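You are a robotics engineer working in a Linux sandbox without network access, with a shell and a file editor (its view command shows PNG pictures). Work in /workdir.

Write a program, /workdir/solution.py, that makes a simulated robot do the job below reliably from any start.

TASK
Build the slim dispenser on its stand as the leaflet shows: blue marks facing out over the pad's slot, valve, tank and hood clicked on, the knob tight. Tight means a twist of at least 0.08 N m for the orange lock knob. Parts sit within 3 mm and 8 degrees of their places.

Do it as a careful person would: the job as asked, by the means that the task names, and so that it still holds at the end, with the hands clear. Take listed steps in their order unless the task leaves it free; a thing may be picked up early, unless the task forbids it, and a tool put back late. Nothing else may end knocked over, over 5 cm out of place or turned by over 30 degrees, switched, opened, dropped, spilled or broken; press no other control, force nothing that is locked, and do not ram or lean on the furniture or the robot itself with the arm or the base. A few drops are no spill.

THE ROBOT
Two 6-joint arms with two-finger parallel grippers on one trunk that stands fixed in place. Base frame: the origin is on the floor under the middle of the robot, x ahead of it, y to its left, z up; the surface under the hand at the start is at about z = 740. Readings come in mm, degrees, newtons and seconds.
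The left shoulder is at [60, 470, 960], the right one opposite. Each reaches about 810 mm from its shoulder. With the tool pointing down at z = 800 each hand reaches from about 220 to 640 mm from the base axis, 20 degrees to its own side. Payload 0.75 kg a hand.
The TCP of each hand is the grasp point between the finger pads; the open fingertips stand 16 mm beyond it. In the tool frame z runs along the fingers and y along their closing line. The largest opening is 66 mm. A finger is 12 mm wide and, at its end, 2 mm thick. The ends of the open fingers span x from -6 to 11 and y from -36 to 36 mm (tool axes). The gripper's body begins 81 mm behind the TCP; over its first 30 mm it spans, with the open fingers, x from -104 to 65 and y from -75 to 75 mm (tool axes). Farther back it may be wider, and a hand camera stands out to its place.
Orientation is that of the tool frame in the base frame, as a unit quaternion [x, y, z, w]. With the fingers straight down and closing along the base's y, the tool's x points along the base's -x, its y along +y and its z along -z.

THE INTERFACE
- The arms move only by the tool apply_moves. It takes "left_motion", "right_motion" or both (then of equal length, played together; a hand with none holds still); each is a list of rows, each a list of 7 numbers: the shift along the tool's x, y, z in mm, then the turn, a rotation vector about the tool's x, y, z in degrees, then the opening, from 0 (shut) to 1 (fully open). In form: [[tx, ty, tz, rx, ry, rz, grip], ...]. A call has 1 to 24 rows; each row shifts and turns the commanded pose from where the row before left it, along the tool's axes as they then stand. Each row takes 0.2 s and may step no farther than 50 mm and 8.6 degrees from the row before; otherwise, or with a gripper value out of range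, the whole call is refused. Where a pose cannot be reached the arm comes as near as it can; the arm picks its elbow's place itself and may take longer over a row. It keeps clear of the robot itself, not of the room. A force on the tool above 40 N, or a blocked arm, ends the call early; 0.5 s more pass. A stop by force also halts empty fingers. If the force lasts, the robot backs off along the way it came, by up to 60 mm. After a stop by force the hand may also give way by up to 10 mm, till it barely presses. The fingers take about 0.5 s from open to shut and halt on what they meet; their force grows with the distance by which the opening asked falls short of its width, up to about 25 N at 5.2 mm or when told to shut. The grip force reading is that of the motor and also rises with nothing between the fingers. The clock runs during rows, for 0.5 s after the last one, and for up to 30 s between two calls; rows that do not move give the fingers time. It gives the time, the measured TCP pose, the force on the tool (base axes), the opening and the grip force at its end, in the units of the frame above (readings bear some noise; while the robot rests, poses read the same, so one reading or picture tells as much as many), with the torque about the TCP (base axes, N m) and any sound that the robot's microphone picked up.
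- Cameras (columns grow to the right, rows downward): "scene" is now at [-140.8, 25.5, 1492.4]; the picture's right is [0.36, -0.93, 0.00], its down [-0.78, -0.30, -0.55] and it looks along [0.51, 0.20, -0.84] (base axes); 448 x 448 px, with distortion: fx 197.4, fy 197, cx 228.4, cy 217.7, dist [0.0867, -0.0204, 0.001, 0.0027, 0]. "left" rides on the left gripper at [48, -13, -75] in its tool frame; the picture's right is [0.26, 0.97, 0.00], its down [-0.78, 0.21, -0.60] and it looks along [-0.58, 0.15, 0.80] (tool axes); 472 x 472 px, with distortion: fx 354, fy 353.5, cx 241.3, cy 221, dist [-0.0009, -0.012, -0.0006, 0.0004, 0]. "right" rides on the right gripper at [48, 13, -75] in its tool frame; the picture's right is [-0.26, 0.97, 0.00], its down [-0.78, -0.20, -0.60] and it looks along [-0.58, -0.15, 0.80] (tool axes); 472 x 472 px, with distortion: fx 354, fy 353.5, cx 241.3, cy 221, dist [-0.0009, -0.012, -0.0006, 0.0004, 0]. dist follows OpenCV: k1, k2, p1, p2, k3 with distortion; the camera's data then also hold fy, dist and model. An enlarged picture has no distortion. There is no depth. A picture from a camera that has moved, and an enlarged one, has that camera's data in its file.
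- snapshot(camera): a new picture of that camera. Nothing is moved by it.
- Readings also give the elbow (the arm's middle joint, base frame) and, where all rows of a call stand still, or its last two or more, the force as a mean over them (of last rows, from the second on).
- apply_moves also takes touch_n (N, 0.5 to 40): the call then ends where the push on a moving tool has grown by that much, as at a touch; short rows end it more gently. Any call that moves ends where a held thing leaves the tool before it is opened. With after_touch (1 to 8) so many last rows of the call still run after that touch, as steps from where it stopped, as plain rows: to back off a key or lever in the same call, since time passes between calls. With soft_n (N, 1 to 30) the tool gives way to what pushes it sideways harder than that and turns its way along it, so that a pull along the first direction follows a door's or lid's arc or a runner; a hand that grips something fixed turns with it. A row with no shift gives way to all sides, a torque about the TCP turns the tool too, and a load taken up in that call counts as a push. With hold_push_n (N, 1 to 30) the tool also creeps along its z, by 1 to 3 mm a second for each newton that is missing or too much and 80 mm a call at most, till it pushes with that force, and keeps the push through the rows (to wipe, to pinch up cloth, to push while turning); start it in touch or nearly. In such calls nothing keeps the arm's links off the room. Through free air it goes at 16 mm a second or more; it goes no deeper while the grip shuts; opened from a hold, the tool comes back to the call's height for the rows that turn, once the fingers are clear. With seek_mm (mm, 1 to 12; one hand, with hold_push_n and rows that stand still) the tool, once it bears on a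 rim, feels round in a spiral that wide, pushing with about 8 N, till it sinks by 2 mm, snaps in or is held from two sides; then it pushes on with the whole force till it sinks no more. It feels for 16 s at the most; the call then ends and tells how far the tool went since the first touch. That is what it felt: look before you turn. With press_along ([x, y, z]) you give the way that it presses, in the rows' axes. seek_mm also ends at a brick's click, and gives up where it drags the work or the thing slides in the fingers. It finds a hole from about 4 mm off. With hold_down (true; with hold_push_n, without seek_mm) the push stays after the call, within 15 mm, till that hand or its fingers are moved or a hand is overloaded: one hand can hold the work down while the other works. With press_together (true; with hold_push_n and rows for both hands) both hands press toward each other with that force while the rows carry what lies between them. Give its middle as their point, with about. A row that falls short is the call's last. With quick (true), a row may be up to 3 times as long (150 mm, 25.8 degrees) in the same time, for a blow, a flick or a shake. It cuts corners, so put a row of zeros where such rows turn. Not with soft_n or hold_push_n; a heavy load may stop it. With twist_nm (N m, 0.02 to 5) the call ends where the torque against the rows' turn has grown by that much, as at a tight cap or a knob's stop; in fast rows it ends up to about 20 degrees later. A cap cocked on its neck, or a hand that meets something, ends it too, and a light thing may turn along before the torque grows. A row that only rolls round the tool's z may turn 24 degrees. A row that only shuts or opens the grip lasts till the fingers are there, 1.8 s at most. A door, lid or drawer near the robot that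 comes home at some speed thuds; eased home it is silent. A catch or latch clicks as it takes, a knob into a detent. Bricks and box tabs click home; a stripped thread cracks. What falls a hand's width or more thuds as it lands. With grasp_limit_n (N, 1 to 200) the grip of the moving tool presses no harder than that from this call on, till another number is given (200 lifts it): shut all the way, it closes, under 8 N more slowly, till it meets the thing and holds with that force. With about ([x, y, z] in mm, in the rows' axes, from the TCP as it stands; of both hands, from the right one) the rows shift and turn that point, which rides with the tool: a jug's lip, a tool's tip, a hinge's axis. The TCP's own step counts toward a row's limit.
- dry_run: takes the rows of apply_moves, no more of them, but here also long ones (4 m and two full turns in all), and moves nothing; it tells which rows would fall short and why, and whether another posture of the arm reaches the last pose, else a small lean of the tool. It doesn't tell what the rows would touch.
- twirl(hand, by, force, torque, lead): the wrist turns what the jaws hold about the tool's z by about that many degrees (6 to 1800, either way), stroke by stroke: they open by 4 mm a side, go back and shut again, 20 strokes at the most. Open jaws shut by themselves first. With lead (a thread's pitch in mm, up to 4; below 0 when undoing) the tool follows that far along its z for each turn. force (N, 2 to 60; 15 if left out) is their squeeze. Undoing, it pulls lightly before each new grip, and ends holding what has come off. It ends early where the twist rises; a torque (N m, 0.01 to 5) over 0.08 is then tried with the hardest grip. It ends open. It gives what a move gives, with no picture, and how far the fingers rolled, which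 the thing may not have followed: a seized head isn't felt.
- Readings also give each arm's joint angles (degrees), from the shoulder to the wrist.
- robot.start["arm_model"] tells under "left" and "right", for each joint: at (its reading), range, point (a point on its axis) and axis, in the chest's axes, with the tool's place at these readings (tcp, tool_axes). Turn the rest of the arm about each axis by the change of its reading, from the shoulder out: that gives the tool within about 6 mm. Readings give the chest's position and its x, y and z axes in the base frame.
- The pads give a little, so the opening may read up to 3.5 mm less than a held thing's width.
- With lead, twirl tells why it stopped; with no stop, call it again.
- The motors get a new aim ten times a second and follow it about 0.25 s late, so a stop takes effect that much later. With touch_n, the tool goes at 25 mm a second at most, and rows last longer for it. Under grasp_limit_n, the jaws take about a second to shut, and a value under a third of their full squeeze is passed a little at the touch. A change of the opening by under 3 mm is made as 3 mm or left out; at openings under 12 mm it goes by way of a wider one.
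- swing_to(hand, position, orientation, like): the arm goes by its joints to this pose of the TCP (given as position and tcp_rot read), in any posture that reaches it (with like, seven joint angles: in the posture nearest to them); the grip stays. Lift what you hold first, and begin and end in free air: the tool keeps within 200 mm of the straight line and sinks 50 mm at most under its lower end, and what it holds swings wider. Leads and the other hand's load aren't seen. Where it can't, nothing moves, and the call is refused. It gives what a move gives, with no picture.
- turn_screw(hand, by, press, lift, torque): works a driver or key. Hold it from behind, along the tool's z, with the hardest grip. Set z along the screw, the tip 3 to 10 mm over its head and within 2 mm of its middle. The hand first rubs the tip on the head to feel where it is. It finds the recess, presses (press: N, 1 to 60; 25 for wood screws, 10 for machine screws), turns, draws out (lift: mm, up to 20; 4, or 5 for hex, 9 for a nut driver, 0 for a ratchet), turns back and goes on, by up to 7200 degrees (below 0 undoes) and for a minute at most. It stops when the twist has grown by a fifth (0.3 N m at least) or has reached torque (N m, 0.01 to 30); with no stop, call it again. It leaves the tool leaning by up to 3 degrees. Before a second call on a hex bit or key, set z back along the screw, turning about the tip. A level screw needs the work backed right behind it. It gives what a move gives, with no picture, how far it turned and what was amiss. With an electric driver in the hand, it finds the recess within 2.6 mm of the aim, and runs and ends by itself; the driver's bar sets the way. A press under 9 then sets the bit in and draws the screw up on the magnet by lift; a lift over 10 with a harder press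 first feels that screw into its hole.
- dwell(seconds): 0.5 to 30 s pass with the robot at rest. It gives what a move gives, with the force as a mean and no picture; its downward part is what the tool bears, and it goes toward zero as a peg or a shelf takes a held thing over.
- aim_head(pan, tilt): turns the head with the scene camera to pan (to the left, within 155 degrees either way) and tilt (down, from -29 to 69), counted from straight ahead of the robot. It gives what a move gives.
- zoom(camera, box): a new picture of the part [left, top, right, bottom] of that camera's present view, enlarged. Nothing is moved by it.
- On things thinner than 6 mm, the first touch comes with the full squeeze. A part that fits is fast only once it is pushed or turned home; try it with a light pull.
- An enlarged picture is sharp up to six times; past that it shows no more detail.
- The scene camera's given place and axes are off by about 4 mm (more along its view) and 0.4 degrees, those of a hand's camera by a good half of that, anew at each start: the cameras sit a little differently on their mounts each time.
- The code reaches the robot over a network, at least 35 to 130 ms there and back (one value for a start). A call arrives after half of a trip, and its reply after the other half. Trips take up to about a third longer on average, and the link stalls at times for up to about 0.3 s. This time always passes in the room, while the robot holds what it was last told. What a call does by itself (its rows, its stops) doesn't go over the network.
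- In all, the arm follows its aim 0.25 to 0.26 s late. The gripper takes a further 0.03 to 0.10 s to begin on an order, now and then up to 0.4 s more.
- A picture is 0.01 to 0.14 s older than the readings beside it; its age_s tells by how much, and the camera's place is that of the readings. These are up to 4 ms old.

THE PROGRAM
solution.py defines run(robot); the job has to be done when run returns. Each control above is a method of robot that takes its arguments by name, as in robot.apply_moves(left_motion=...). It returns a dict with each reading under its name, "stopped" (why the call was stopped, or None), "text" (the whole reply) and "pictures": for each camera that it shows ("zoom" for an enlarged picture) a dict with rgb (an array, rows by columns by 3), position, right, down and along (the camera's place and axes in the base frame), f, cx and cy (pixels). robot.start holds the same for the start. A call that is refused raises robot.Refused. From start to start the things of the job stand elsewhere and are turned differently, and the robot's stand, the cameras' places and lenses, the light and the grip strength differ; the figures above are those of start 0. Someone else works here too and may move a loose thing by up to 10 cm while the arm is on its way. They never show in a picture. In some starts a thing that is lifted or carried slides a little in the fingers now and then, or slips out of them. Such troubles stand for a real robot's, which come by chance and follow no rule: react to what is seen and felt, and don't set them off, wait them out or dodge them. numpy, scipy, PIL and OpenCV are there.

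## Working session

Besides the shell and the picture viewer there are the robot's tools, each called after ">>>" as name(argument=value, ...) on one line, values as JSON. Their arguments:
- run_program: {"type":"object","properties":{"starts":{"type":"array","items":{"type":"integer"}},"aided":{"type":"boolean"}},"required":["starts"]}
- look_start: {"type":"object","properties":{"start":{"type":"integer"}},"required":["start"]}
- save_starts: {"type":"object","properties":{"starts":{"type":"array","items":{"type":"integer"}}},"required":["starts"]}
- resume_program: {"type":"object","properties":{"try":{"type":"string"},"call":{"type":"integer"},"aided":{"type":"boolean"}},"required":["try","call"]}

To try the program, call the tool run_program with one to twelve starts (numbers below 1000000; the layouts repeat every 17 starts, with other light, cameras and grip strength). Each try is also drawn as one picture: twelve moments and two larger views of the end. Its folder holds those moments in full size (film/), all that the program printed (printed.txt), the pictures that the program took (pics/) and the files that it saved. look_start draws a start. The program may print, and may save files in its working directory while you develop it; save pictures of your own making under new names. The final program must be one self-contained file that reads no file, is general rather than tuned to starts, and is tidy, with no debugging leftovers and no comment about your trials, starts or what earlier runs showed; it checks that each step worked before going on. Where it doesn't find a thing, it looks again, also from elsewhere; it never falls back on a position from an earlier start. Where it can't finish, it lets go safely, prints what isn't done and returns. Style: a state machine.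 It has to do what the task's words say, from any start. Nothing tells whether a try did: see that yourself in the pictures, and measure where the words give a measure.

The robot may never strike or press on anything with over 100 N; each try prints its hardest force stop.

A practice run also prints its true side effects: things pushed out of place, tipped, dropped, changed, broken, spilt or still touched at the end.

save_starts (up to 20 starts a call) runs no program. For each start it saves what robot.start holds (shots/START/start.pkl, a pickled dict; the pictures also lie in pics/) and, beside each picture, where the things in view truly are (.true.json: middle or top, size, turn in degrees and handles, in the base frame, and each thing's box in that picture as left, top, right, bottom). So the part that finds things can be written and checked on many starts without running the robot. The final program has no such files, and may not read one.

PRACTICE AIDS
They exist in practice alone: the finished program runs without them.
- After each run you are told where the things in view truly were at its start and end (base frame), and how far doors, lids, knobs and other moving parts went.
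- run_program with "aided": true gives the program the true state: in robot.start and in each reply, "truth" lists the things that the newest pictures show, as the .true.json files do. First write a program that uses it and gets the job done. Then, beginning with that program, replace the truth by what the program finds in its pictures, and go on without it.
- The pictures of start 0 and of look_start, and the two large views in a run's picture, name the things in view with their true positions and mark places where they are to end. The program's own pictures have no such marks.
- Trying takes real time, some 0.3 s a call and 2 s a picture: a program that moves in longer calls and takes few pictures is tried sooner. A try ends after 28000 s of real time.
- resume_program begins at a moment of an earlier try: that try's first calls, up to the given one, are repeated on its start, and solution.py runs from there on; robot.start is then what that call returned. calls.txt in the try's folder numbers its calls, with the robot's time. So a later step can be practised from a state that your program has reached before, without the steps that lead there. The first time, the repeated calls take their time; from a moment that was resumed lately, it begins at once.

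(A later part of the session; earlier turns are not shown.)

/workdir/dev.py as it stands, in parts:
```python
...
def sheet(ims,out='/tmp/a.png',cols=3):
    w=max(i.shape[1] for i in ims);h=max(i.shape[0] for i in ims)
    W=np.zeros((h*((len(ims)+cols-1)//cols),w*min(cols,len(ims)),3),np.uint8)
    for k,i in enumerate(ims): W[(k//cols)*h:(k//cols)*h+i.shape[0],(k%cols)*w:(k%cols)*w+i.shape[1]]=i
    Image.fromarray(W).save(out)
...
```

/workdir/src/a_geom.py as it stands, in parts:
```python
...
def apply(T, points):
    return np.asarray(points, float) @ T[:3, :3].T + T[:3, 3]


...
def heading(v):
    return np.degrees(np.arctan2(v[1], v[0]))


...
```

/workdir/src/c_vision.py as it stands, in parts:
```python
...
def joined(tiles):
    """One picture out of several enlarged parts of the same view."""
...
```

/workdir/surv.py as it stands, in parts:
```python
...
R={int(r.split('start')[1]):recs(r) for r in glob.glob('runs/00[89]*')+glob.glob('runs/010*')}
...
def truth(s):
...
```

```bash
cd /workdir && cat src/d_kin.py src/e_arm.py src/f_belief.py
```

```text
# --------------------------------------------------------------------------- arm kinematics

TURNING = [0, 1, 3, 4, 5, 6]        # the joints that move, out of the seven that are read


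class Chain:
    """Six turning joints with a ball wrist, in the base frame."""

    def __init__(self, model, chest):
        self.at = np.array(model['at'], float)[TURNING]
        self.limits = np.array(model['range'], float)[TURNING]
        self.points = apply(chest, np.array(model['point'], float)[TURNING])
        self.axes = np.array([unit(chest[:3, :3] @ a) for a in np.array(model['axis'], float)[TURNING]])
        u, _, vt = np.linalg.svd(np.array(model['tool_axes'], float).T)
        self.home = chest @ pose(model['tcp'], u @ vt)
        self.shoulder, elbow, wrist = self.points[1], self.points[2], self.points[4]
        self.upper, self.lower = np.linalg.norm(elbow - self.shoulder), np.linalg.norm(wrist - elbow)
        self.wrist = apply(inv(self.home), wrist)
        self.bend = angle(elbow - self.shoulder, wrist - elbow)
        self.rise = 90 - angle(elbow - self.shoulder, UP)
        self.azimuth = heading(wrist - self.shoulder)
        self.forearm = np.c_[self.axes[3], self.axes[2], np.cross(self.axes[3], self.axes[2])]

    def links(self, q):
        """How each link has moved from its place in the model."""
        T, moves = np.eye(4), []
        for point, axis, change in zip(self.points, self.axes, q - self.at):
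            R = turn(axis * change)
            T = T @ pose(point - R @ point, R)
            moves.append(T)
        return moves

    def tool(self, q):
        return self.links(q)[-1] @ self.home

    def jacobian(self, q):
        """Shift (mm) and turn (degrees) of the tool per degree of each joint."""
        moves = self.links(q)
        tcp = (moves[-1] @ self.home)[:3, 3]
        axes = np.array([T[:3, :3] @ a for T, a in zip(moves, self.axes)])
        points = np.array([apply(T, p) for T, p in zip(moves, self.points)])
        return np.r_[np.radians(np.cross(axes, tcp - points)).T, axes.T]

    def solve(self, T):
        """Joint angles for a pose, elbow up and wrist bent down; None where it lies out of reach."""
        reach = apply(T, self.wrist) - self.shoulder
        far = np.linalg.norm(reach)
        if not 120 < far < self.upper + self.lower - 0.5:
            return None
        bend = np.degrees(np.arccos((far ** 2 - self.upper ** 2 - self.lower ** 2) / (2 * self.upper * self.lower)))
        rise = 90 - angle(reach, UP) + np.degrees(np.arccos((far ** 2 + self.upper ** 2 - self.lower ** 2) / (2 * far * self.upper)))
        q = self.at.copy()
        q[:3] += (wrap(heading(reach) - self.azimuth) * np.sign(self.axes[0, 2]), self.rise - rise, bend - self.bend)
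        arm = turn(self.axes[0] * (q[0] - self.at[0])) @ turn(self.axes[1] * (q[1] - self.at[1] + q[2] - self.at[2]))
        roll, pitch, side = self.forearm.T @ arm.T @ T[:3, 2]
        outward = np.sign(self.forearm[:, 0] @ (self.points[4] - self.points[2]))
        q[3] = np.degrees(np.arctan2(outward * pitch, -outward * side))
        q[4] = np.degrees(np.arccos(np.clip(outward * roll, -1, 1)))
        bent = arm @ turn(self.axes[3] * (q[3] - self.at[3])) @ turn(self.axes[4] * (q[4] - self.at[4]))
        rest = bent.T @ T[:3, :3] @ self.home[:3, :3].T
        x = self.home[:3, 0]
        q[5] = wrap(self.at[5] + np.degrees(np.arctan2(np.cross(x, rest @ x) @ self.axes[5], x @ rest @ x)))
        return q


def chest_of(reading):
    return pose(reading['chest position'], np.array(reading['chest axes'], float).T)


def tool_of(reading, side):
    return pose(reading[side + '_position'], Rotation.from_quat(reading[side + '_tcp_rot']).as_matrix())
# --------------------------------------------------------------------------- moving an arm

SLACK = np.array([0.24, 0.68, 0.46, 0.12, 0.16, 0.2])       # degrees by which a joint trails its aim
STILL = np.array([0.03, 0.03, 0.04, 0.1, 0.08, 0.15])       # smaller changes are not worth breaking loose for
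STIFFNESS = np.array([1.5, 3.8, 3.2, 0.5, 1.0, 0.3])        # N m per degree


class Setback(Exception):
    """A step did not work out; the state machine decides how to go on."""


def nudged(T, twist):
    return pose(T[:3, 3] + twist[:3], turn(twist[3:]) @ T[:3, :3])


def twist_between(A, B):
    return np.r_[B[:3, 3] - A[:3, 3], turn_of(B @ inv(A))]


def line(A, B, mm=35.0, degrees=7.0):
    far, turned = gap(A, B)
    n = int(max(1, np.ceil(far / mm), np.ceil(turned / degrees)))
    return [blend(A, B, (i + 1) / n) for i in range(n)]


class Link:
    """The robot with its newest reading."""

    def __init__(self, robot):
        self.robot, self.reading = robot, robot.start

    def call(self, control, **arguments):
        self.reading = getattr(self.robot, control)(**arguments)
        return self.reading

    def zoom(self, camera, box):
        return self.robot.zoom(camera=camera, box=[int(round(v)) for v in box])['pictures']['zoom']


class Arm:
    """Moves one arm in terms of its readings, making up for the joints' friction."""

    def __init__(self, link, side):
        self.link, self.side = link, side
        self.chain = Chain(link.robot.start['arm_model'][side], chest_of(link.robot.start))
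        self.aim, self.solved = self.read, (None, None)
        self.slack = np.zeros(6)
        self.grip = min(self.width / WIDEST, 1.0)

    def reading(self, name):
        return np.array(self.link.reading[self.side + '_' + name], float)

    @property
    def read(self):
        return tool_of(self.link.reading, self.side)

    @property
    def width(self):
        return float(self.reading('grip_width'))

    @property
    def force(self):
        return self.reading('wrist_force')

    @property
    def q(self):
        if self.solved[0] is not self.link.reading:
            q = self.chain.solve(self.read)
            self.solved = self.link.reading, self.reading('joint angles')[TURNING] if q is None else q
        return self.solved[1]

    def lag(self):
        J = self.chain.jacobian(self.q)
        weights = np.r_[1, 1, 1, 4, 4, 4][:, None]
        return np.linalg.solve((J * weights).T @ (J * weights) + np.eye(6) * 0.02,
                               (J * weights).T @ (twist_between(self.read, self.aim) * weights[:, 0]))

    def send(self, aims, **options):
        """Plays the poses as rows. Returns why the robot ended early, or None."""
        poses = []
        for T in aims:
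            poses += line(poses[-1] if poses else self.aim, T, 49.0, 8.5)
        for first in range(0, len(poses), 24):
            rows = []
            for T in poses[first:first + 24]:
                step = inv(self.aim) @ T
                rows.append([*map(float, step[:3, 3]), *map(float, turn_of(step)), float(self.grip)])
                self.aim = T
            reply = self.link.call('apply_moves', **{self.side + '_motion': rows}, **options)
            trouble = reply['stopped'] or next((l for l in reply['text'].split('\n') if 'out of reach' in l), None)
            if trouble:
                self.aim, self.slack = self.read, np.zeros(6)
                return trouble
        return None

    def follow(self, path, **options):
        """Takes the tool along the poses, leading each joint by its slack."""
        start = self.q
        centre, lead, turned_at = self.lag() - self.slack, self.slack.copy(), start.copy()
        aims = []
        for T in path:
            q = self.chain.solve(T)
            if q is None:
                raise Setback('a pose lies out of reach')
            moving = np.abs(q - turned_at) > STILL
            lead = np.where(moving, np.sign(q - turned_at) * SLACK, lead)
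            turned_at = np.where(moving, q, turned_at)
            aims.append(nudged(T, self.chain.jacobian(q) @ (centre + lead)))
        trouble = self.send(aims, **options)
        if not trouble:
            slid = np.abs(self.q - start) > 0.25
            self.slack = np.where(slid, 0.9 * lead, np.clip(self.lag() - centre, -SLACK, SLACK))
        return trouble

    def settle(self, T, within=0.6, tries=6):
        """Closes in on the pose till the reading agrees with it."""
        for _ in range(tries):
            far, turned = gap(self.read, T)
            if far < within and turned < 0.7:
                break
            trouble = self.follow(line(self.read, T, 10.0, 3.0))
            if trouble:
                return trouble
        return None

    def sweep(self, q_from, q_to, mm=35.0):
        """Poses along the straight way in joint space."""
        probe = [self.chain.tool(q_from + s * (q_to - q_from)) for s in np.linspace(0, 1, 9)]
        steps = np.array([gap(a, b) for a, b in zip(probe, probe[1:])]).max(0) * 8
        n = int(max(1, np.ceil(steps[0] / mm), np.ceil(steps[1] / 7.0)))
        return [self.chain.tool(q_from + (i + 1) / n * (q_to - q_from)) for i in range(n)]

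    def set_opening(self, mm, **options):
        self.grip = float(np.clip(mm / WIDEST, 0, 1))
        return self.send([self.aim], **options)


# --------------------------------------------------------------------------- what is known, and how well

def lever(arm):
    """Carries a shift and turn over to a point that lies `arm` away."""
    M = np.eye(6)
    M[:3, 3:] = np.radians(np.cross(arm, np.eye(3)))
    return M


def spread(mm, degrees):
    return np.diag(np.r_[np.ones(3) * mm, np.ones(3) * degrees] ** 2)


class Belief:
    """One Kalman filter over the errors of all frames: cameras, joints, tools and things."""

    def __init__(self):
        self.frames, self.cover = [], np.zeros((0, 0))

    def enrol(self, frame, cover):
        self.frames.append(frame)
        self.cover = np.pad(self.cover, (0, 6))
        self.cover[-6:, -6:] = cover
        return slice(len(self.cover) - 6, len(self.cover))

    def slopes(self, frame, pivot):
        """How a frame shifts and turns at the pivot with each of the errors."""
        J = np.zeros((6, len(self.cover)))
        while isinstance(frame, Frame):
            J[:, frame.slot] = frame.slopes(pivot)
            frame = frame.parent
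        return J

    def between(self, frame, other, pivot):
        J = self.slopes(frame, pivot) - self.slopes(other, pivot)
        return J, J @ self.cover @ J.T

    def absorb(self, frame, view, shape, fit):
        """Takes in a fit of the shape that belongs to the frame."""
        middle = apply(fit.pose, shape.middle)
        ray, depth = unit(middle - view.eye), np.linalg.norm(middle - view.eye)
        floor = spread(0.15, np.degrees(0.15 / shape.radius))
        floor[:3, :3] += np.outer(ray, ray) * (0.12 * depth / shape.radius) ** 2
        damping = np.linalg.inv(np.eye(6) + fit.weight @ floor)
        weight, pull = damping @ fit.weight, damping @ fit.pull
        J, cover = self.between(frame, view.frame, middle)
        gain = self.cover @ J.T @ np.linalg.inv(np.eye(6) + weight @ cover)
        seen, done = inv(view.camera) @ fit.pose, np.zeros(len(self.cover))
        for _ in range(3):
            step = gain @ (weight @ (change(shape, frame.pose, view.camera @ seen) + J @ done) + pull) - done
            for each in self.frames:
                each.correct(step[each.slot])
            done += step
        self.cover -= gain @ weight @ J @ self.cover
        self.cover = (self.cover + self.cover.T) / 2


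class Frame:
    """A pose relative to a parent (None: the base frame) whose error the belief tracks, in its own axes."""

    def __init__(self, belief, local, parent, cover):
        self.belief, self.local, self.parent = belief, local, parent
        self.slot = belief.enrol(self, cover)

    @property
    def pose(self):
        return self.local if self.parent is None else self.parent.pose @ self.local

    def slopes(self, pivot):
        T = self.pose
        return lever(pivot - T[:3, 3]) @ np.kron(np.eye(2), T[:3, :3])

    def correct(self, step):
        self.local = self.local @ pose(step[:3], turn(step[3:]))

    def loosen(self, cover, pivot):
        """Adds doubt, given in the base frame's axes about the pivot."""
        own = np.linalg.inv(self.slopes(pivot))
        self.belief.cover[self.slot, self.slot] += own @ cover @ own.T

    def fade(self, share):
        self.belief.cover[self.slot] *= share
        self.belief.cover[:, self.slot] *= share

    def hang_on(self, parent):
        """Makes the frame go along with another parent from now on."""
        T, belief = self.pose, self.belief
        rows = np.linalg.solve(self.slopes(T[:3, 3]), belief.between(self, parent, T[:3, 3])[0])
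        belief.cover[self.slot] = rows @ belief.cover
        belief.cover[:, self.slot] = belief.cover @ rows.T
        self.parent, self.local = parent, T if parent is None else inv(parent.pose) @ T


class Joints(Frame):
    """The tool as the joint readings place it, once each joint's own offset is added."""

    def __init__(self, belief, arm):
        super().__init__(belief, None, None, np.diag([1.0, 1.0, 1.5, 2.5, 2.5, 2.5]) ** 2)
        self.arm, self.offsets, self.known = arm, np.zeros(6), (None, None)

    @property
    def pose(self):
        q = self.arm.q + self.offsets
        if not np.array_equal(q, self.known[0]):
            self.known = q, self.arm.chain.tool(q)
        return self.known[1]

    def slopes(self, pivot):
        return lever(pivot - self.pose[:3, 3]) @ self.arm.chain.jacobian(self.arm.q + self.offsets)

    def correct(self, step):
        self.offsets = self.offsets + step


class Thing(Frame):
    def __init__(self, belief, name, kind):
        super().__init__(belief, np.eye(4), None, np.zeros((6, 6)))
        self.name, self.kind, self.shape, self.found = name, kind, kind.shape, False

    @property
    def middle(self):
        return apply(self.pose, self.shape.middle)

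    @property
    def corners(self):
        low, high = self.shape.low, self.shape.high
        return apply(self.pose, [(x, y, z) for x in (low[0], high[0]) for y in (low[1], high[1]) for z in (low[2], high[2])])

    def put(self, T, cover, parent=None):
        """Forgets what was known and starts anew from this pose."""
        self.parent, self.local, self.found = parent, T if parent is None else inv(parent.pose) @ T, True
        self.fade(0.0)
        self.loosen(cover, self.middle)
```

```bash
cd /workdir && cat dev.py surv.py exlib.py t.py t2.py ex6.py; ls runs/007_start4 runs/007_start4/* | head -60; cat shots/0/pics/000_scene.true.json | head -c 3500
```

```text
"""development helpers: loads all src files into one namespace"""
import glob,json,pickle,sys,os
import numpy as np
from PIL import Image
for _f in sorted(glob.glob('/workdir/src/*.py')): exec(compile(open(_f).read(),_f,'exec'))
from pk import load
def draw(view,items,scale=1.5,rot=True,gain=1.0,crop=None):
    im=np.clip(255*(view.rgb/255.)**(1/gain),0,255).astype(np.uint8)
    im=cv2.resize(im,None,fx=scale,fy=scale,interpolation=cv2.INTER_CUBIC)
    for k,(shape,T) in enumerate(items):
        t=Trace(view,shape,T,[it for j,it in enumerate(items) if j!=k],4.0)
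        for u,v in (t.uv+0.5)*scale-0.5:
            cv2.circle(im,(int(u*16),int(v*16)),10,[(0,255,0),(255,0,255),(0,255,255),(255,255,0)][k%4],-1,cv2.LINE_AA,4)
    return im[::-1,::-1] if rot else im
def sheet(ims,out='/tmp/a.png',cols=3):
    w=max(i.shape[1] for i in ims);h=max(i.shape[0] for i in ims)
    W=np.zeros((h*((len(ims)+cols-1)//cols),w*min(cols,len(ims)),3),np.uint8)
    for k,i in enumerate(ims): W[(k//cols)*h:(k//cols)*h+i.shape[0],(k%cols)*w:(k%cols)*w+i.shape[1]]=i
    Image.fromarray(W).save(out)
def bundle(make,par,free,obs,reaches=(8,5,3,2,2),verbose=True,prior=3.0):
    """obs: list of [view,T]; fits dimensions and poses together"""
    par=dict(par); p0=dict(par)
    for reach in reaches:
        shape=make(par)
        tr=[Trace(v,shape,T,getattr(v,'blockers',()),3.0) for v,T in obs]
        for t in tr: t.search(reach)
        for it in range(5):
            shape=make(par); n=len(free); N=n+6*len(obs)
            H=np.eye(N)*1e-3; g=np.zeros(N)
            for i,k in enumerate(free): H[i,i]+=1/prior**2; g[i]+=(p0[k]-par[k])/prior**2
            alt=[make({**par,k:par[k]+0.01}) for k in free]; sc=[]
            for j,(t,o) in enumerate(zip(tr,obs)):
                T=o[1]; P0=shape.on_edges(t.edges,t.shares)[0]; P=apply(T,P0)
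                e,w=t.errors(P,reach*(0.7 if it<2 else 0.4)); Jp=t.slopes(P,apply(T,shape.middle))
                J=np.zeros((len(P),N)); J[:,n+6*j:n+6*j+6]=Jp
                for i,a in enumerate(alt): J[:,i]=np.einsum('ij,ij->i',Jp[:,:3],(a.on_edges(t.edges,t.shares)[0]-P0)@T[:3,:3].T)/0.01
                H+=J.T@(J*w[:,None])/reach**2*4; g+=J.T@(e*w)/reach**2*4; sc.append(t.errors(P,2.0)[1].mean())
            d=np.linalg.solve(H,g)
            for i,k in enumerate(free): par[k]+=d[i]
            for j,o in enumerate(obs):
                s=d[n+6*j:n+6*j+6]; o[1]=pose(s[:3])@turned_about(o[1],apply(o[1],shape.middle),turn(s[3:]))
    if verbose:
        sd=np.sqrt(np.diag(np.linalg.inv(H)))
        print(' '.join(f'{k}={par[k]:.2f}±{sd[i]:.2f}' for i,k in enumerate(free))); print('scores',np.round(sc,2))
    return par
np.set_printoptions(suppress=True,precision=2,linewidth=170)
def lastrun(): return sorted(glob.glob('/workdir/runs/*'))[-1]
def recs(run=None): return pickle.load(open((run or lastrun())+'/rec.pkl','rb'))
from dev import *
def mosaic(tiles):
    f=np.mean([t['f'] for t in tiles]); lo=np.min([-np.array([t['cx'],t['cy']])/t['f'] for t in tiles],0)*f; hi=np.max([(447-np.array([t['cx'],t['cy']]))/t['f'] for t in tiles],0)*f
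    size=tuple((hi-lo).astype(int)); out=np.zeros((size[1],size[0],3),np.uint8)
    for t in tiles:
        s=f/t['f']; M=np.array([[s,0,-s*t['cx']-lo[0]],[0,s,-s*t['cy']-lo[1]]])
        cv2.warpAffine(t['rgb'],M,size,out,cv2.INTER_LINEAR,cv2.BORDER_TRANSPARENT)
    return {**tiles[0],'rgb':out,'f':f,'cx':-lo[0],'cy':-lo[1]}
R={int(r.split('start')[1]):recs(r) for r in glob.glob('runs/00[89]*')+glob.glob('runs/010*')}
if __name__=='__main__':
    sheet([cv2.resize(mosaic(R[s]['tiles'])['rgb'],None,fx=.5,fy=.5,interpolation=cv2.INTER_AREA) for s in (17,18,20,22,24,27,28,32,33)])
NAMES={'white nozzle':'nozzle','blue pump':'pump','grey push pad':'pad','yellow strainer':'strainer','red valve':'valve','dispenser tank body':'tank','tank hood':'hood','orange lock knob':'knob'}
KINDS={**PARTS,**FIXTURES}
LF={0:(639,90,-90),1:(695,61,-88),2:(695,38,-90),3:(720,-10,-83),4:(639,90,-90),5:(700,9,-95),6:(639,90,-90),7:(657,170,-92),8:(628,104,-88),9:(654,-47,-88),10:(621,-13,-90),11:(689,-60,-90),12:(695,79,-89),13:(689,-60,-90),14:(689,40,-90),15:(668,-1,-86),16:(659,33,-98)}
def truth(s):
    out={}
    for t in R[17+s%17]['truth']:
        k=NAMES.get(t['name'])
        if not k: continue
        x,y,z=t['centre']; K=PARTS[k]
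        if k=='tank': T=pose((x,y,740))@spin(z=t['yaw']+90)@K.rests[1]; T=T if T[1,0]*np.cos(np.radians(t['yaw']))-T[0,0]*np.sin(np.radians(t['yaw']))<0 else pose((x,y,740))@spin(z=t['yaw']-90)@K.rests[2]
        elif k=='nozzle' and z<755: T=pose((x,y,740))@spin(z=-150)@K.rests[1]
        else: T=pose((x,y,{'pump':766,'valve':766,'pad':744}.get(k,740)))@spin(z=t['yaw']+90)
        out[k]=T
    P=out['pad'][:3,3]*(1,1,0)+(0,0,740)
    out['holder']=pose(P); out['stand']=pose(P+(-15,145,0)); out['rack']=pose(P+(-110,-45,0))
    x,y,yaw=LF[s%17]; out['leaflet']=pose((x,y,740))@spin(z=yaw+90)
    return out
import pickle
def lean(p,yaw,tilt): return pose(p,turn([0,0,yaw])@turn([0,-tilt,0])@np.diag([-1.,1,-1]))
class Ex:
    def __init__(s,robot):
        s.link=Link(robot); s.arms={h:Arm(s.link,h) for h in('left','right')}; s.rec=[]
        st=robot.start; s.mount={}
        s.lens={h:{k:st['pictures'][h][k] for k in('f','cx','cy')} for h in('left','right')} if 'left' in st['pictures'] else None
        for h in('left','right'):
            sg=-1 if h=='left' else 1
            u,_,vt=np.linalg.svd(np.array([[-0.26*sg,0.97,0],[-0.78,-0.205*sg,-0.6],[-0.58,-0.15*sg,0.8]]).T)
            s.mount[h]=pose((48,13*sg,-75),u@vt)
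    def go(s,h,T,fine=False):
        a=s.arms[h]; q=a.chain.solve(T)
        if q is None or q[4]<12 or np.abs(q[3:]).max()>170 or q[2]<22: print('skip',q); return False
        t=a.follow(a.sweep(a.q,q))
        e0=twist_between(T,a.read)
        if fine: t=t or a.settle(T)
        print(h,'go',T[:3,3].round(0),e0.round(1),twist_between(T,a.read).round(1),t or ''); return True
    def look(s,h,P,dist,yaw,tilt,fine=False):
        T=lean((0,0,0),yaw,tilt); m=s.mount[h]; d=unit(m[:3,2]-0.33*m[:3,1])
        T[:3,3]=np.array(P)-T[:3,:3]@(m[:3,3]+d*dist); return s.go(h,T,fine)
    def shot(s,h,P,size,tag):
        C=s.arms[h].read@s.mount[h]; l=apply(inv(C),P); uv=np.array([241,221])+354*l[:2]/l[2]
        hw=np.clip(354*size/l[2]/2,40,236); uv=np.clip(uv,hw,472-hw)
        z=s.link.zoom(h,[uv[0]-hw,uv[1]-hw,uv[0]+hw,uv[1]+hw])
        s.rec.append(dict(tag=tag,h=h,pic=z,last={k:v for k,v in s.link.reading.items() if k not in('pictures','truth')}))
    def save(s): pickle.dump(s.rec,open('rec.pkl','wb'))
from dev import *
class FL:  # fake link
    def __init__(s,st): s.robot=type('R',(),dict(start=st)); s.reading=st
st=pickle.load(open('shots/4/start.pkl','rb')); link=FL(st); B=Belief()
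FLEX=spread(1.5,.6)
H={}
for h in('left','right'):
    a=Arm(link,h); j=Joints(B,a); t=Frame(B,np.eye(4),j,FLEX); c=Frame(B,inv(tool_of(st,h))@camera_of(st['pictures'][h]),t,spread(2.4,.25)); H[h]=(a,j,t,c)
S=Thing(B,'stand',STAND); S.put(pose((420,90,740)),np.diag([.1,.1,.1,.01,.01,.01])**2)
def observe(view,th,bl=()):
    T=th.pose; J,cov=B.between(th,view.frame,th.middle); cov=cov*2+spread(.5,.5); sd=np.sqrt(np.linalg.eigvalsh(cov[:3,:3])[-1]); d=np.linalg.norm(th.middle-view.eye)
    starts=[T]+[pose(view.eye+ray*d-th.middle)@T for _,ray in slide(view,th.shape,T,3*sd,bl)]
    f=max([Fit(view,th.shape,A,cov,T,bl,(14,9,6,4,2,2)) for A in starts],key=merit); inn=change(th.shape,T,f.pose)
    if f.score>.45: B.absorb(th,view,th.shape,f)
    return f,inn,sd
last={}
for r in recs('runs/007_start4')[:4]+recs('runs/007_start4')[-4:]:
    h=r['h']; a,j,t,c=H[h]; link.reading=r['last']; v=View(r['pic'],c); sh=finger_shape(a.width)
    o=type('O',(Frame,),{}); t.shape=sh; t.middle=apply(t.pose,sh.middle); f,inn,sd=observe(v,t); print(h,round(f.score,2),inn,c.local[:3,3])
rec=recs('runs/005_start4'); print(rec[0].keys())
for r in rec:
    h=r['h']; a,j,t,c=H[h]; link.reading=r['last']
    if h in last:
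        mm,dg=gap(last[h],a.read); rho=np.exp(-mm/300-dg/60); t.fade(rho); B.cover[t.slot,t.slot]+=(1-rho**2)*FLEX; t.local=blend(np.eye(4),t.local,rho)
    last[h]=a.read
    v=View(r['pic'],c); f,inn,sd=observe(v,S,[(finger_shape(a.width),t.pose)])
    print(h[0],round(f.score,2),round(sd,1),inn.round(1),j.offsets.round(1),np.r_[t.local[:3,3],turn_of(t.local)].round(1))
from surv import *
s=27; v=View(joined(R[s]['tiles'])); tr=truth(s); ol=table_outline(v); ok=lambda p: cv2.pointPolygonTest(ol,(p[0],p[1]),True)>0 and p[0]<850 and p[1]<600
st=hunt(v,STAND,STAND.rests,ok,[]).pose; off=pose(st[:3,3]-tr['stand'][:3,3])
it={k:(KINDS[k].shape,Fit(v,KINDS[k].shape,off@T,lying_cover(4,2) if k not in('pump','valve','pad') else np.eye(6)).pose) for k,T in tr.items() if k!='nozzle'}; it['nb']=(NEIGHBOUR.shape,st)
bl=list(it.values())
print(np.array(blobs(v,'white',24,750,ok,bl,8)))
f=hunt(v,NOZZLE,NOZZLE.rests,ok,bl); print(f.pose,f.score,f.share_seen)
g=Fit(v,NOZZLE.shape,off@tr['nozzle'],lying_cover(),blockers=bl); print(g.pose,g.score,g.share_seen)
im=draw(v,bl+[(NOZZLE.shape,f.pose),(NOZZLE.shape,g.pose)],2,rot=False); sheet([im[550:1350,600:1800]])
def run(robot):
    e=Ex(robot); L,R=e.arms['left'],e.arms['right']; out=dict(tiles=[],fingers=[],start={k:v for k,v in robot.start.items()})
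    for h,sg in(('left',1),('right',-1)):
        a=e.arms[h]
        e.go(h,lean((380,sg*260,930),-sg*30,0))
        for w in (60,22):
            a.set_opening(w); z=e.link.zoom(h,[70,0,410,340]); out['fingers'].append((h,z,{k:v for k,v in e.link.reading.items() if k not in('pictures','truth')}))
        e.go(h,lean((290,sg*470,1050),0,0))
    r=e.link.call('aim_head',pan=6,tilt=48)
    s=robot.snapshot(camera='scene'); out['scene']=s['pictures']['scene']; out['truth']=s.get('truth')
    for v in (134,224):
        for u in (89,179,269): out['tiles'].append(e.link.zoom('scene',[u,v,u+90,v+90]))
    for t in out['tiles']: print(t['f'],t['cx'],t['cy'],t['position'],t['along'])
    pickle.dump(out,open('rec.pkl','wb'))
runs/007_start4/calls.txt
runs/007_start4/film.png
runs/007_start4/printed.txt
runs/007_start4/rec.pkl
runs/007_start4/solution.py

runs/007_start4:
calls.txt
film
film.png
pics
printed.txt
rec.pkl
solution.py

runs/007_start4/film:
00_0s.png
01_14s.png
02_35s.png
03_46s.png
04_63s.png
05_75s.png
06_91s.png
07_102s.png
08_123s.png
09_139s.png
10_164s.png
11_183s.png

runs/007_start4/pics:
000_left.json
000_left.png
000_right.json
000_right.png
000_scene.json
000_scene.png
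004_zoom.json
004_zoom.png
007_zoom.json
007_zoom.png
009_zoom.json
009_zoom.png
011_zoom.json
011_zoom.png
021_zoom.json
021_zoom.png
029_zoom.json
029_zoom.png
033_zoom.json
033_zoom.png
042_zoom.json
042_zoom.png
051_zoom.json
051_zoom.png
061_zoom.json
061_zoom.png
070_zoom.json
070_zoom.png
081_zoom.json
081_zoom.png
{"time_s": 0.0, "things": [{"name": "white nozzle", "centre": [514.0, 60.0, 760.0], "size": [24.0, 24.0, 40.0], "yaw": 84.0, "tilt": 0, "foot_top_z": [740.0, 780.0], "box": [268, 188, 273, 195]}, {"name": "blue pump", "centre": [325.0, -100.0, 784.0], "size": [28.0, 28.0, 36.0], "yaw": -90.0, "tilt": 0, "foot_top_z": [766.0, 802.0], "box": [294, 227, 303, 236]}, {"name": "grey push pad", "centre": [435.0, -55.0, 775.0], "size": [46.0, 14.0, 63.0], "yaw": -90.0, "tilt": 0, "foot_top_z": [744.0, 807.0], "box": [286, 203, 299, 214]}, {"name": "yellow strainer", "centre": [294.0, 137.0, 758.0], "size": [41.0, 41.0, 37.0], "yaw": -11.0, "tilt": 0, "foot_top_z": [740.0, 777.0], "box": [235, 218, 245, 228]}, {"name": "red valve", "centre": [325.0, -150.0, 776.0], "size": [22.0, 22.0, 19.0], "yaw": -90.0, "tilt": 0, "foot_top_z": [766.0, 785.0], "box": [307, 233, 315, 240]}, {"name": "dispenser tank body", "centre": [354.0, 383.0, 768.0], "size": [56.0, 66.0, 152.0], "yaw": -151.0, "tilt": 90, "foot_top_z": [740.0, 796.0], "box": [186, 180, 203, 212]}, {"name": "tank hood", "centre": [439.0, 263.0, 757.0], "size": [56.0, 66.0, 34.0], "yaw": 47.0, "tilt": 0, "foot_top_z": [740.0, 774.0], "box": [216, 185, 234, 201]}, {"name": "orange lock knob", "centre": [500.0, 157.0, 747.0], "size": [27.0, 27.0, 14.0], "yaw": 177.0, "tilt": 0, "foot_top_z": [740.0, 754.0], "box": [247, 188, 252, 193]}]}
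```

View /workdir/start0/pics/000_scene.png

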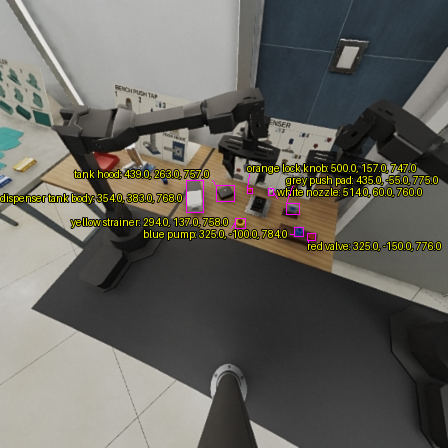

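```bash
cd /workdir && cat > t3.py <<'E'
from surv import *
ims=[cv2.resize(joined(R[s]['tiles'])['rgb'],None,fx=.45,fy=.45,interpolation=cv2.INTER_AREA) for s in (17,18,20,22,24,27,28,32,33)]
sheet(ims)
for s in range(17):
    tr=truth(s); st=tr['stand'][:3,3]
    print(s,st[:2],' '.join(f"{k}({tr[k][0,3]:.0f},{tr[k][1,3]:.0f})" for k in('nozzle','strainer','hood','knob')), 'hoodyaw',round(heading(tr['hood'][:3,0])), 'tank',apply(tr['tank'],TANK.shape.middle)[:2].round(),'neck->',round(heading(tr['tank'][:3,2])),'yup',tr['tank'][2,1].round())
E
python t3.py
```

```text
0 [420.  90.] nozzle(514,60) strainer(294,137) hood(438,263) knob(500,157) hoodyaw 137 tank [354. 383.] neck-> -151 yup -1.0
1 [520. -10.] nozzle(345,-232) strainer(549,-77) hood(537,294) knob(393,126) hoodyaw 157 tank [422. 249.] neck-> 97 yup -1.0
2 [470.  40.] nozzle(371,28) strainer(548,-35) hood(577,357) knob(370,106) hoodyaw 13 tank [491. 191.] neck-> 64 yup -1.0
3 [520. -10.] nozzle(583,-214) strainer(414,-81) hood(507,302) knob(357,119) hoodyaw 97 tank [376. 305.] neck-> -2 yup -1.0
4 [420.  90.] nozzle(330,-211) strainer(293,27) hood(306,119) knob(465,206) hoodyaw 134 tank [340. 264.] neck-> 67 yup -1.0
5 [520. -10.] nozzle(510,-242) strainer(701,288) hood(405,367) knob(513,100) hoodyaw 144 tank [387.  56.] neck-> -179 yup -1.0
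6 [420.  90.] nozzle(253,210) strainer(500,15) hood(336,216) knob(321,37) hoodyaw -32 tank [282. 368.] neck-> 73 yup -1.0
7 [470. 140.] nozzle(455,-85) strainer(508,449) hood(349,324) knob(290,260) hoodyaw -2 tank [367. 116.] neck-> -81 yup -1.0
8 [420.  90.] nozzle(282,-152) strainer(302,195) hood(461,192) knob(400,227) hoodyaw -90 tank [292.  76.] neck-> -15 yup -1.0
9 [470.  40.] nozzle(439,-43) strainer(313,-133) hood(427,176) knob(347,181) hoodyaw -163 tank [320.  21.] neck-> -67 yup -1.0
10 [420. -10.] nozzle(359,-8) strainer(303,-2) hood(327,317) knob(320,105) hoodyaw -74 tank [429.  86.] neck-> 3 yup -1.0
11 [470. -60.] nozzle(545,-143) strainer(405,-155) hood(573,224) knob(477,91) hoodyaw 142 tank [341.  50.] neck-> -78 yup -1.0
12 [470.  90.] nozzle(385,29) strainer(293,82) hood(325,230) knob(448,282) hoodyaw 39 tank [467. 187.] neck-> 12 yup -1.0
13 [470. -60.] nozzle(401,98) strainer(327,112) hood(324,209) knob(496,45) hoodyaw -137 tank [509. 171.] neck-> -54 yup -1.0
14 [470.  40.] nozzle(383,85) strainer(376,188) hood(426,355) knob(480,260) hoodyaw -152 tank [501. 142.] neck-> 159 yup -1.0
15 [470.  40.] nozzle(420,-96) strainer(370,196) hood(663,275) knob(453,245) hoodyaw 108 tank [332.  41.] neck-> 60 yup -1.0
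16 [470.  40.] nozzle(315,-231) strainer(386,269) hood(587,337) knob(448,133) hoodyaw 94 tank [341.  92.] neck-> -71 yup -1.0
```

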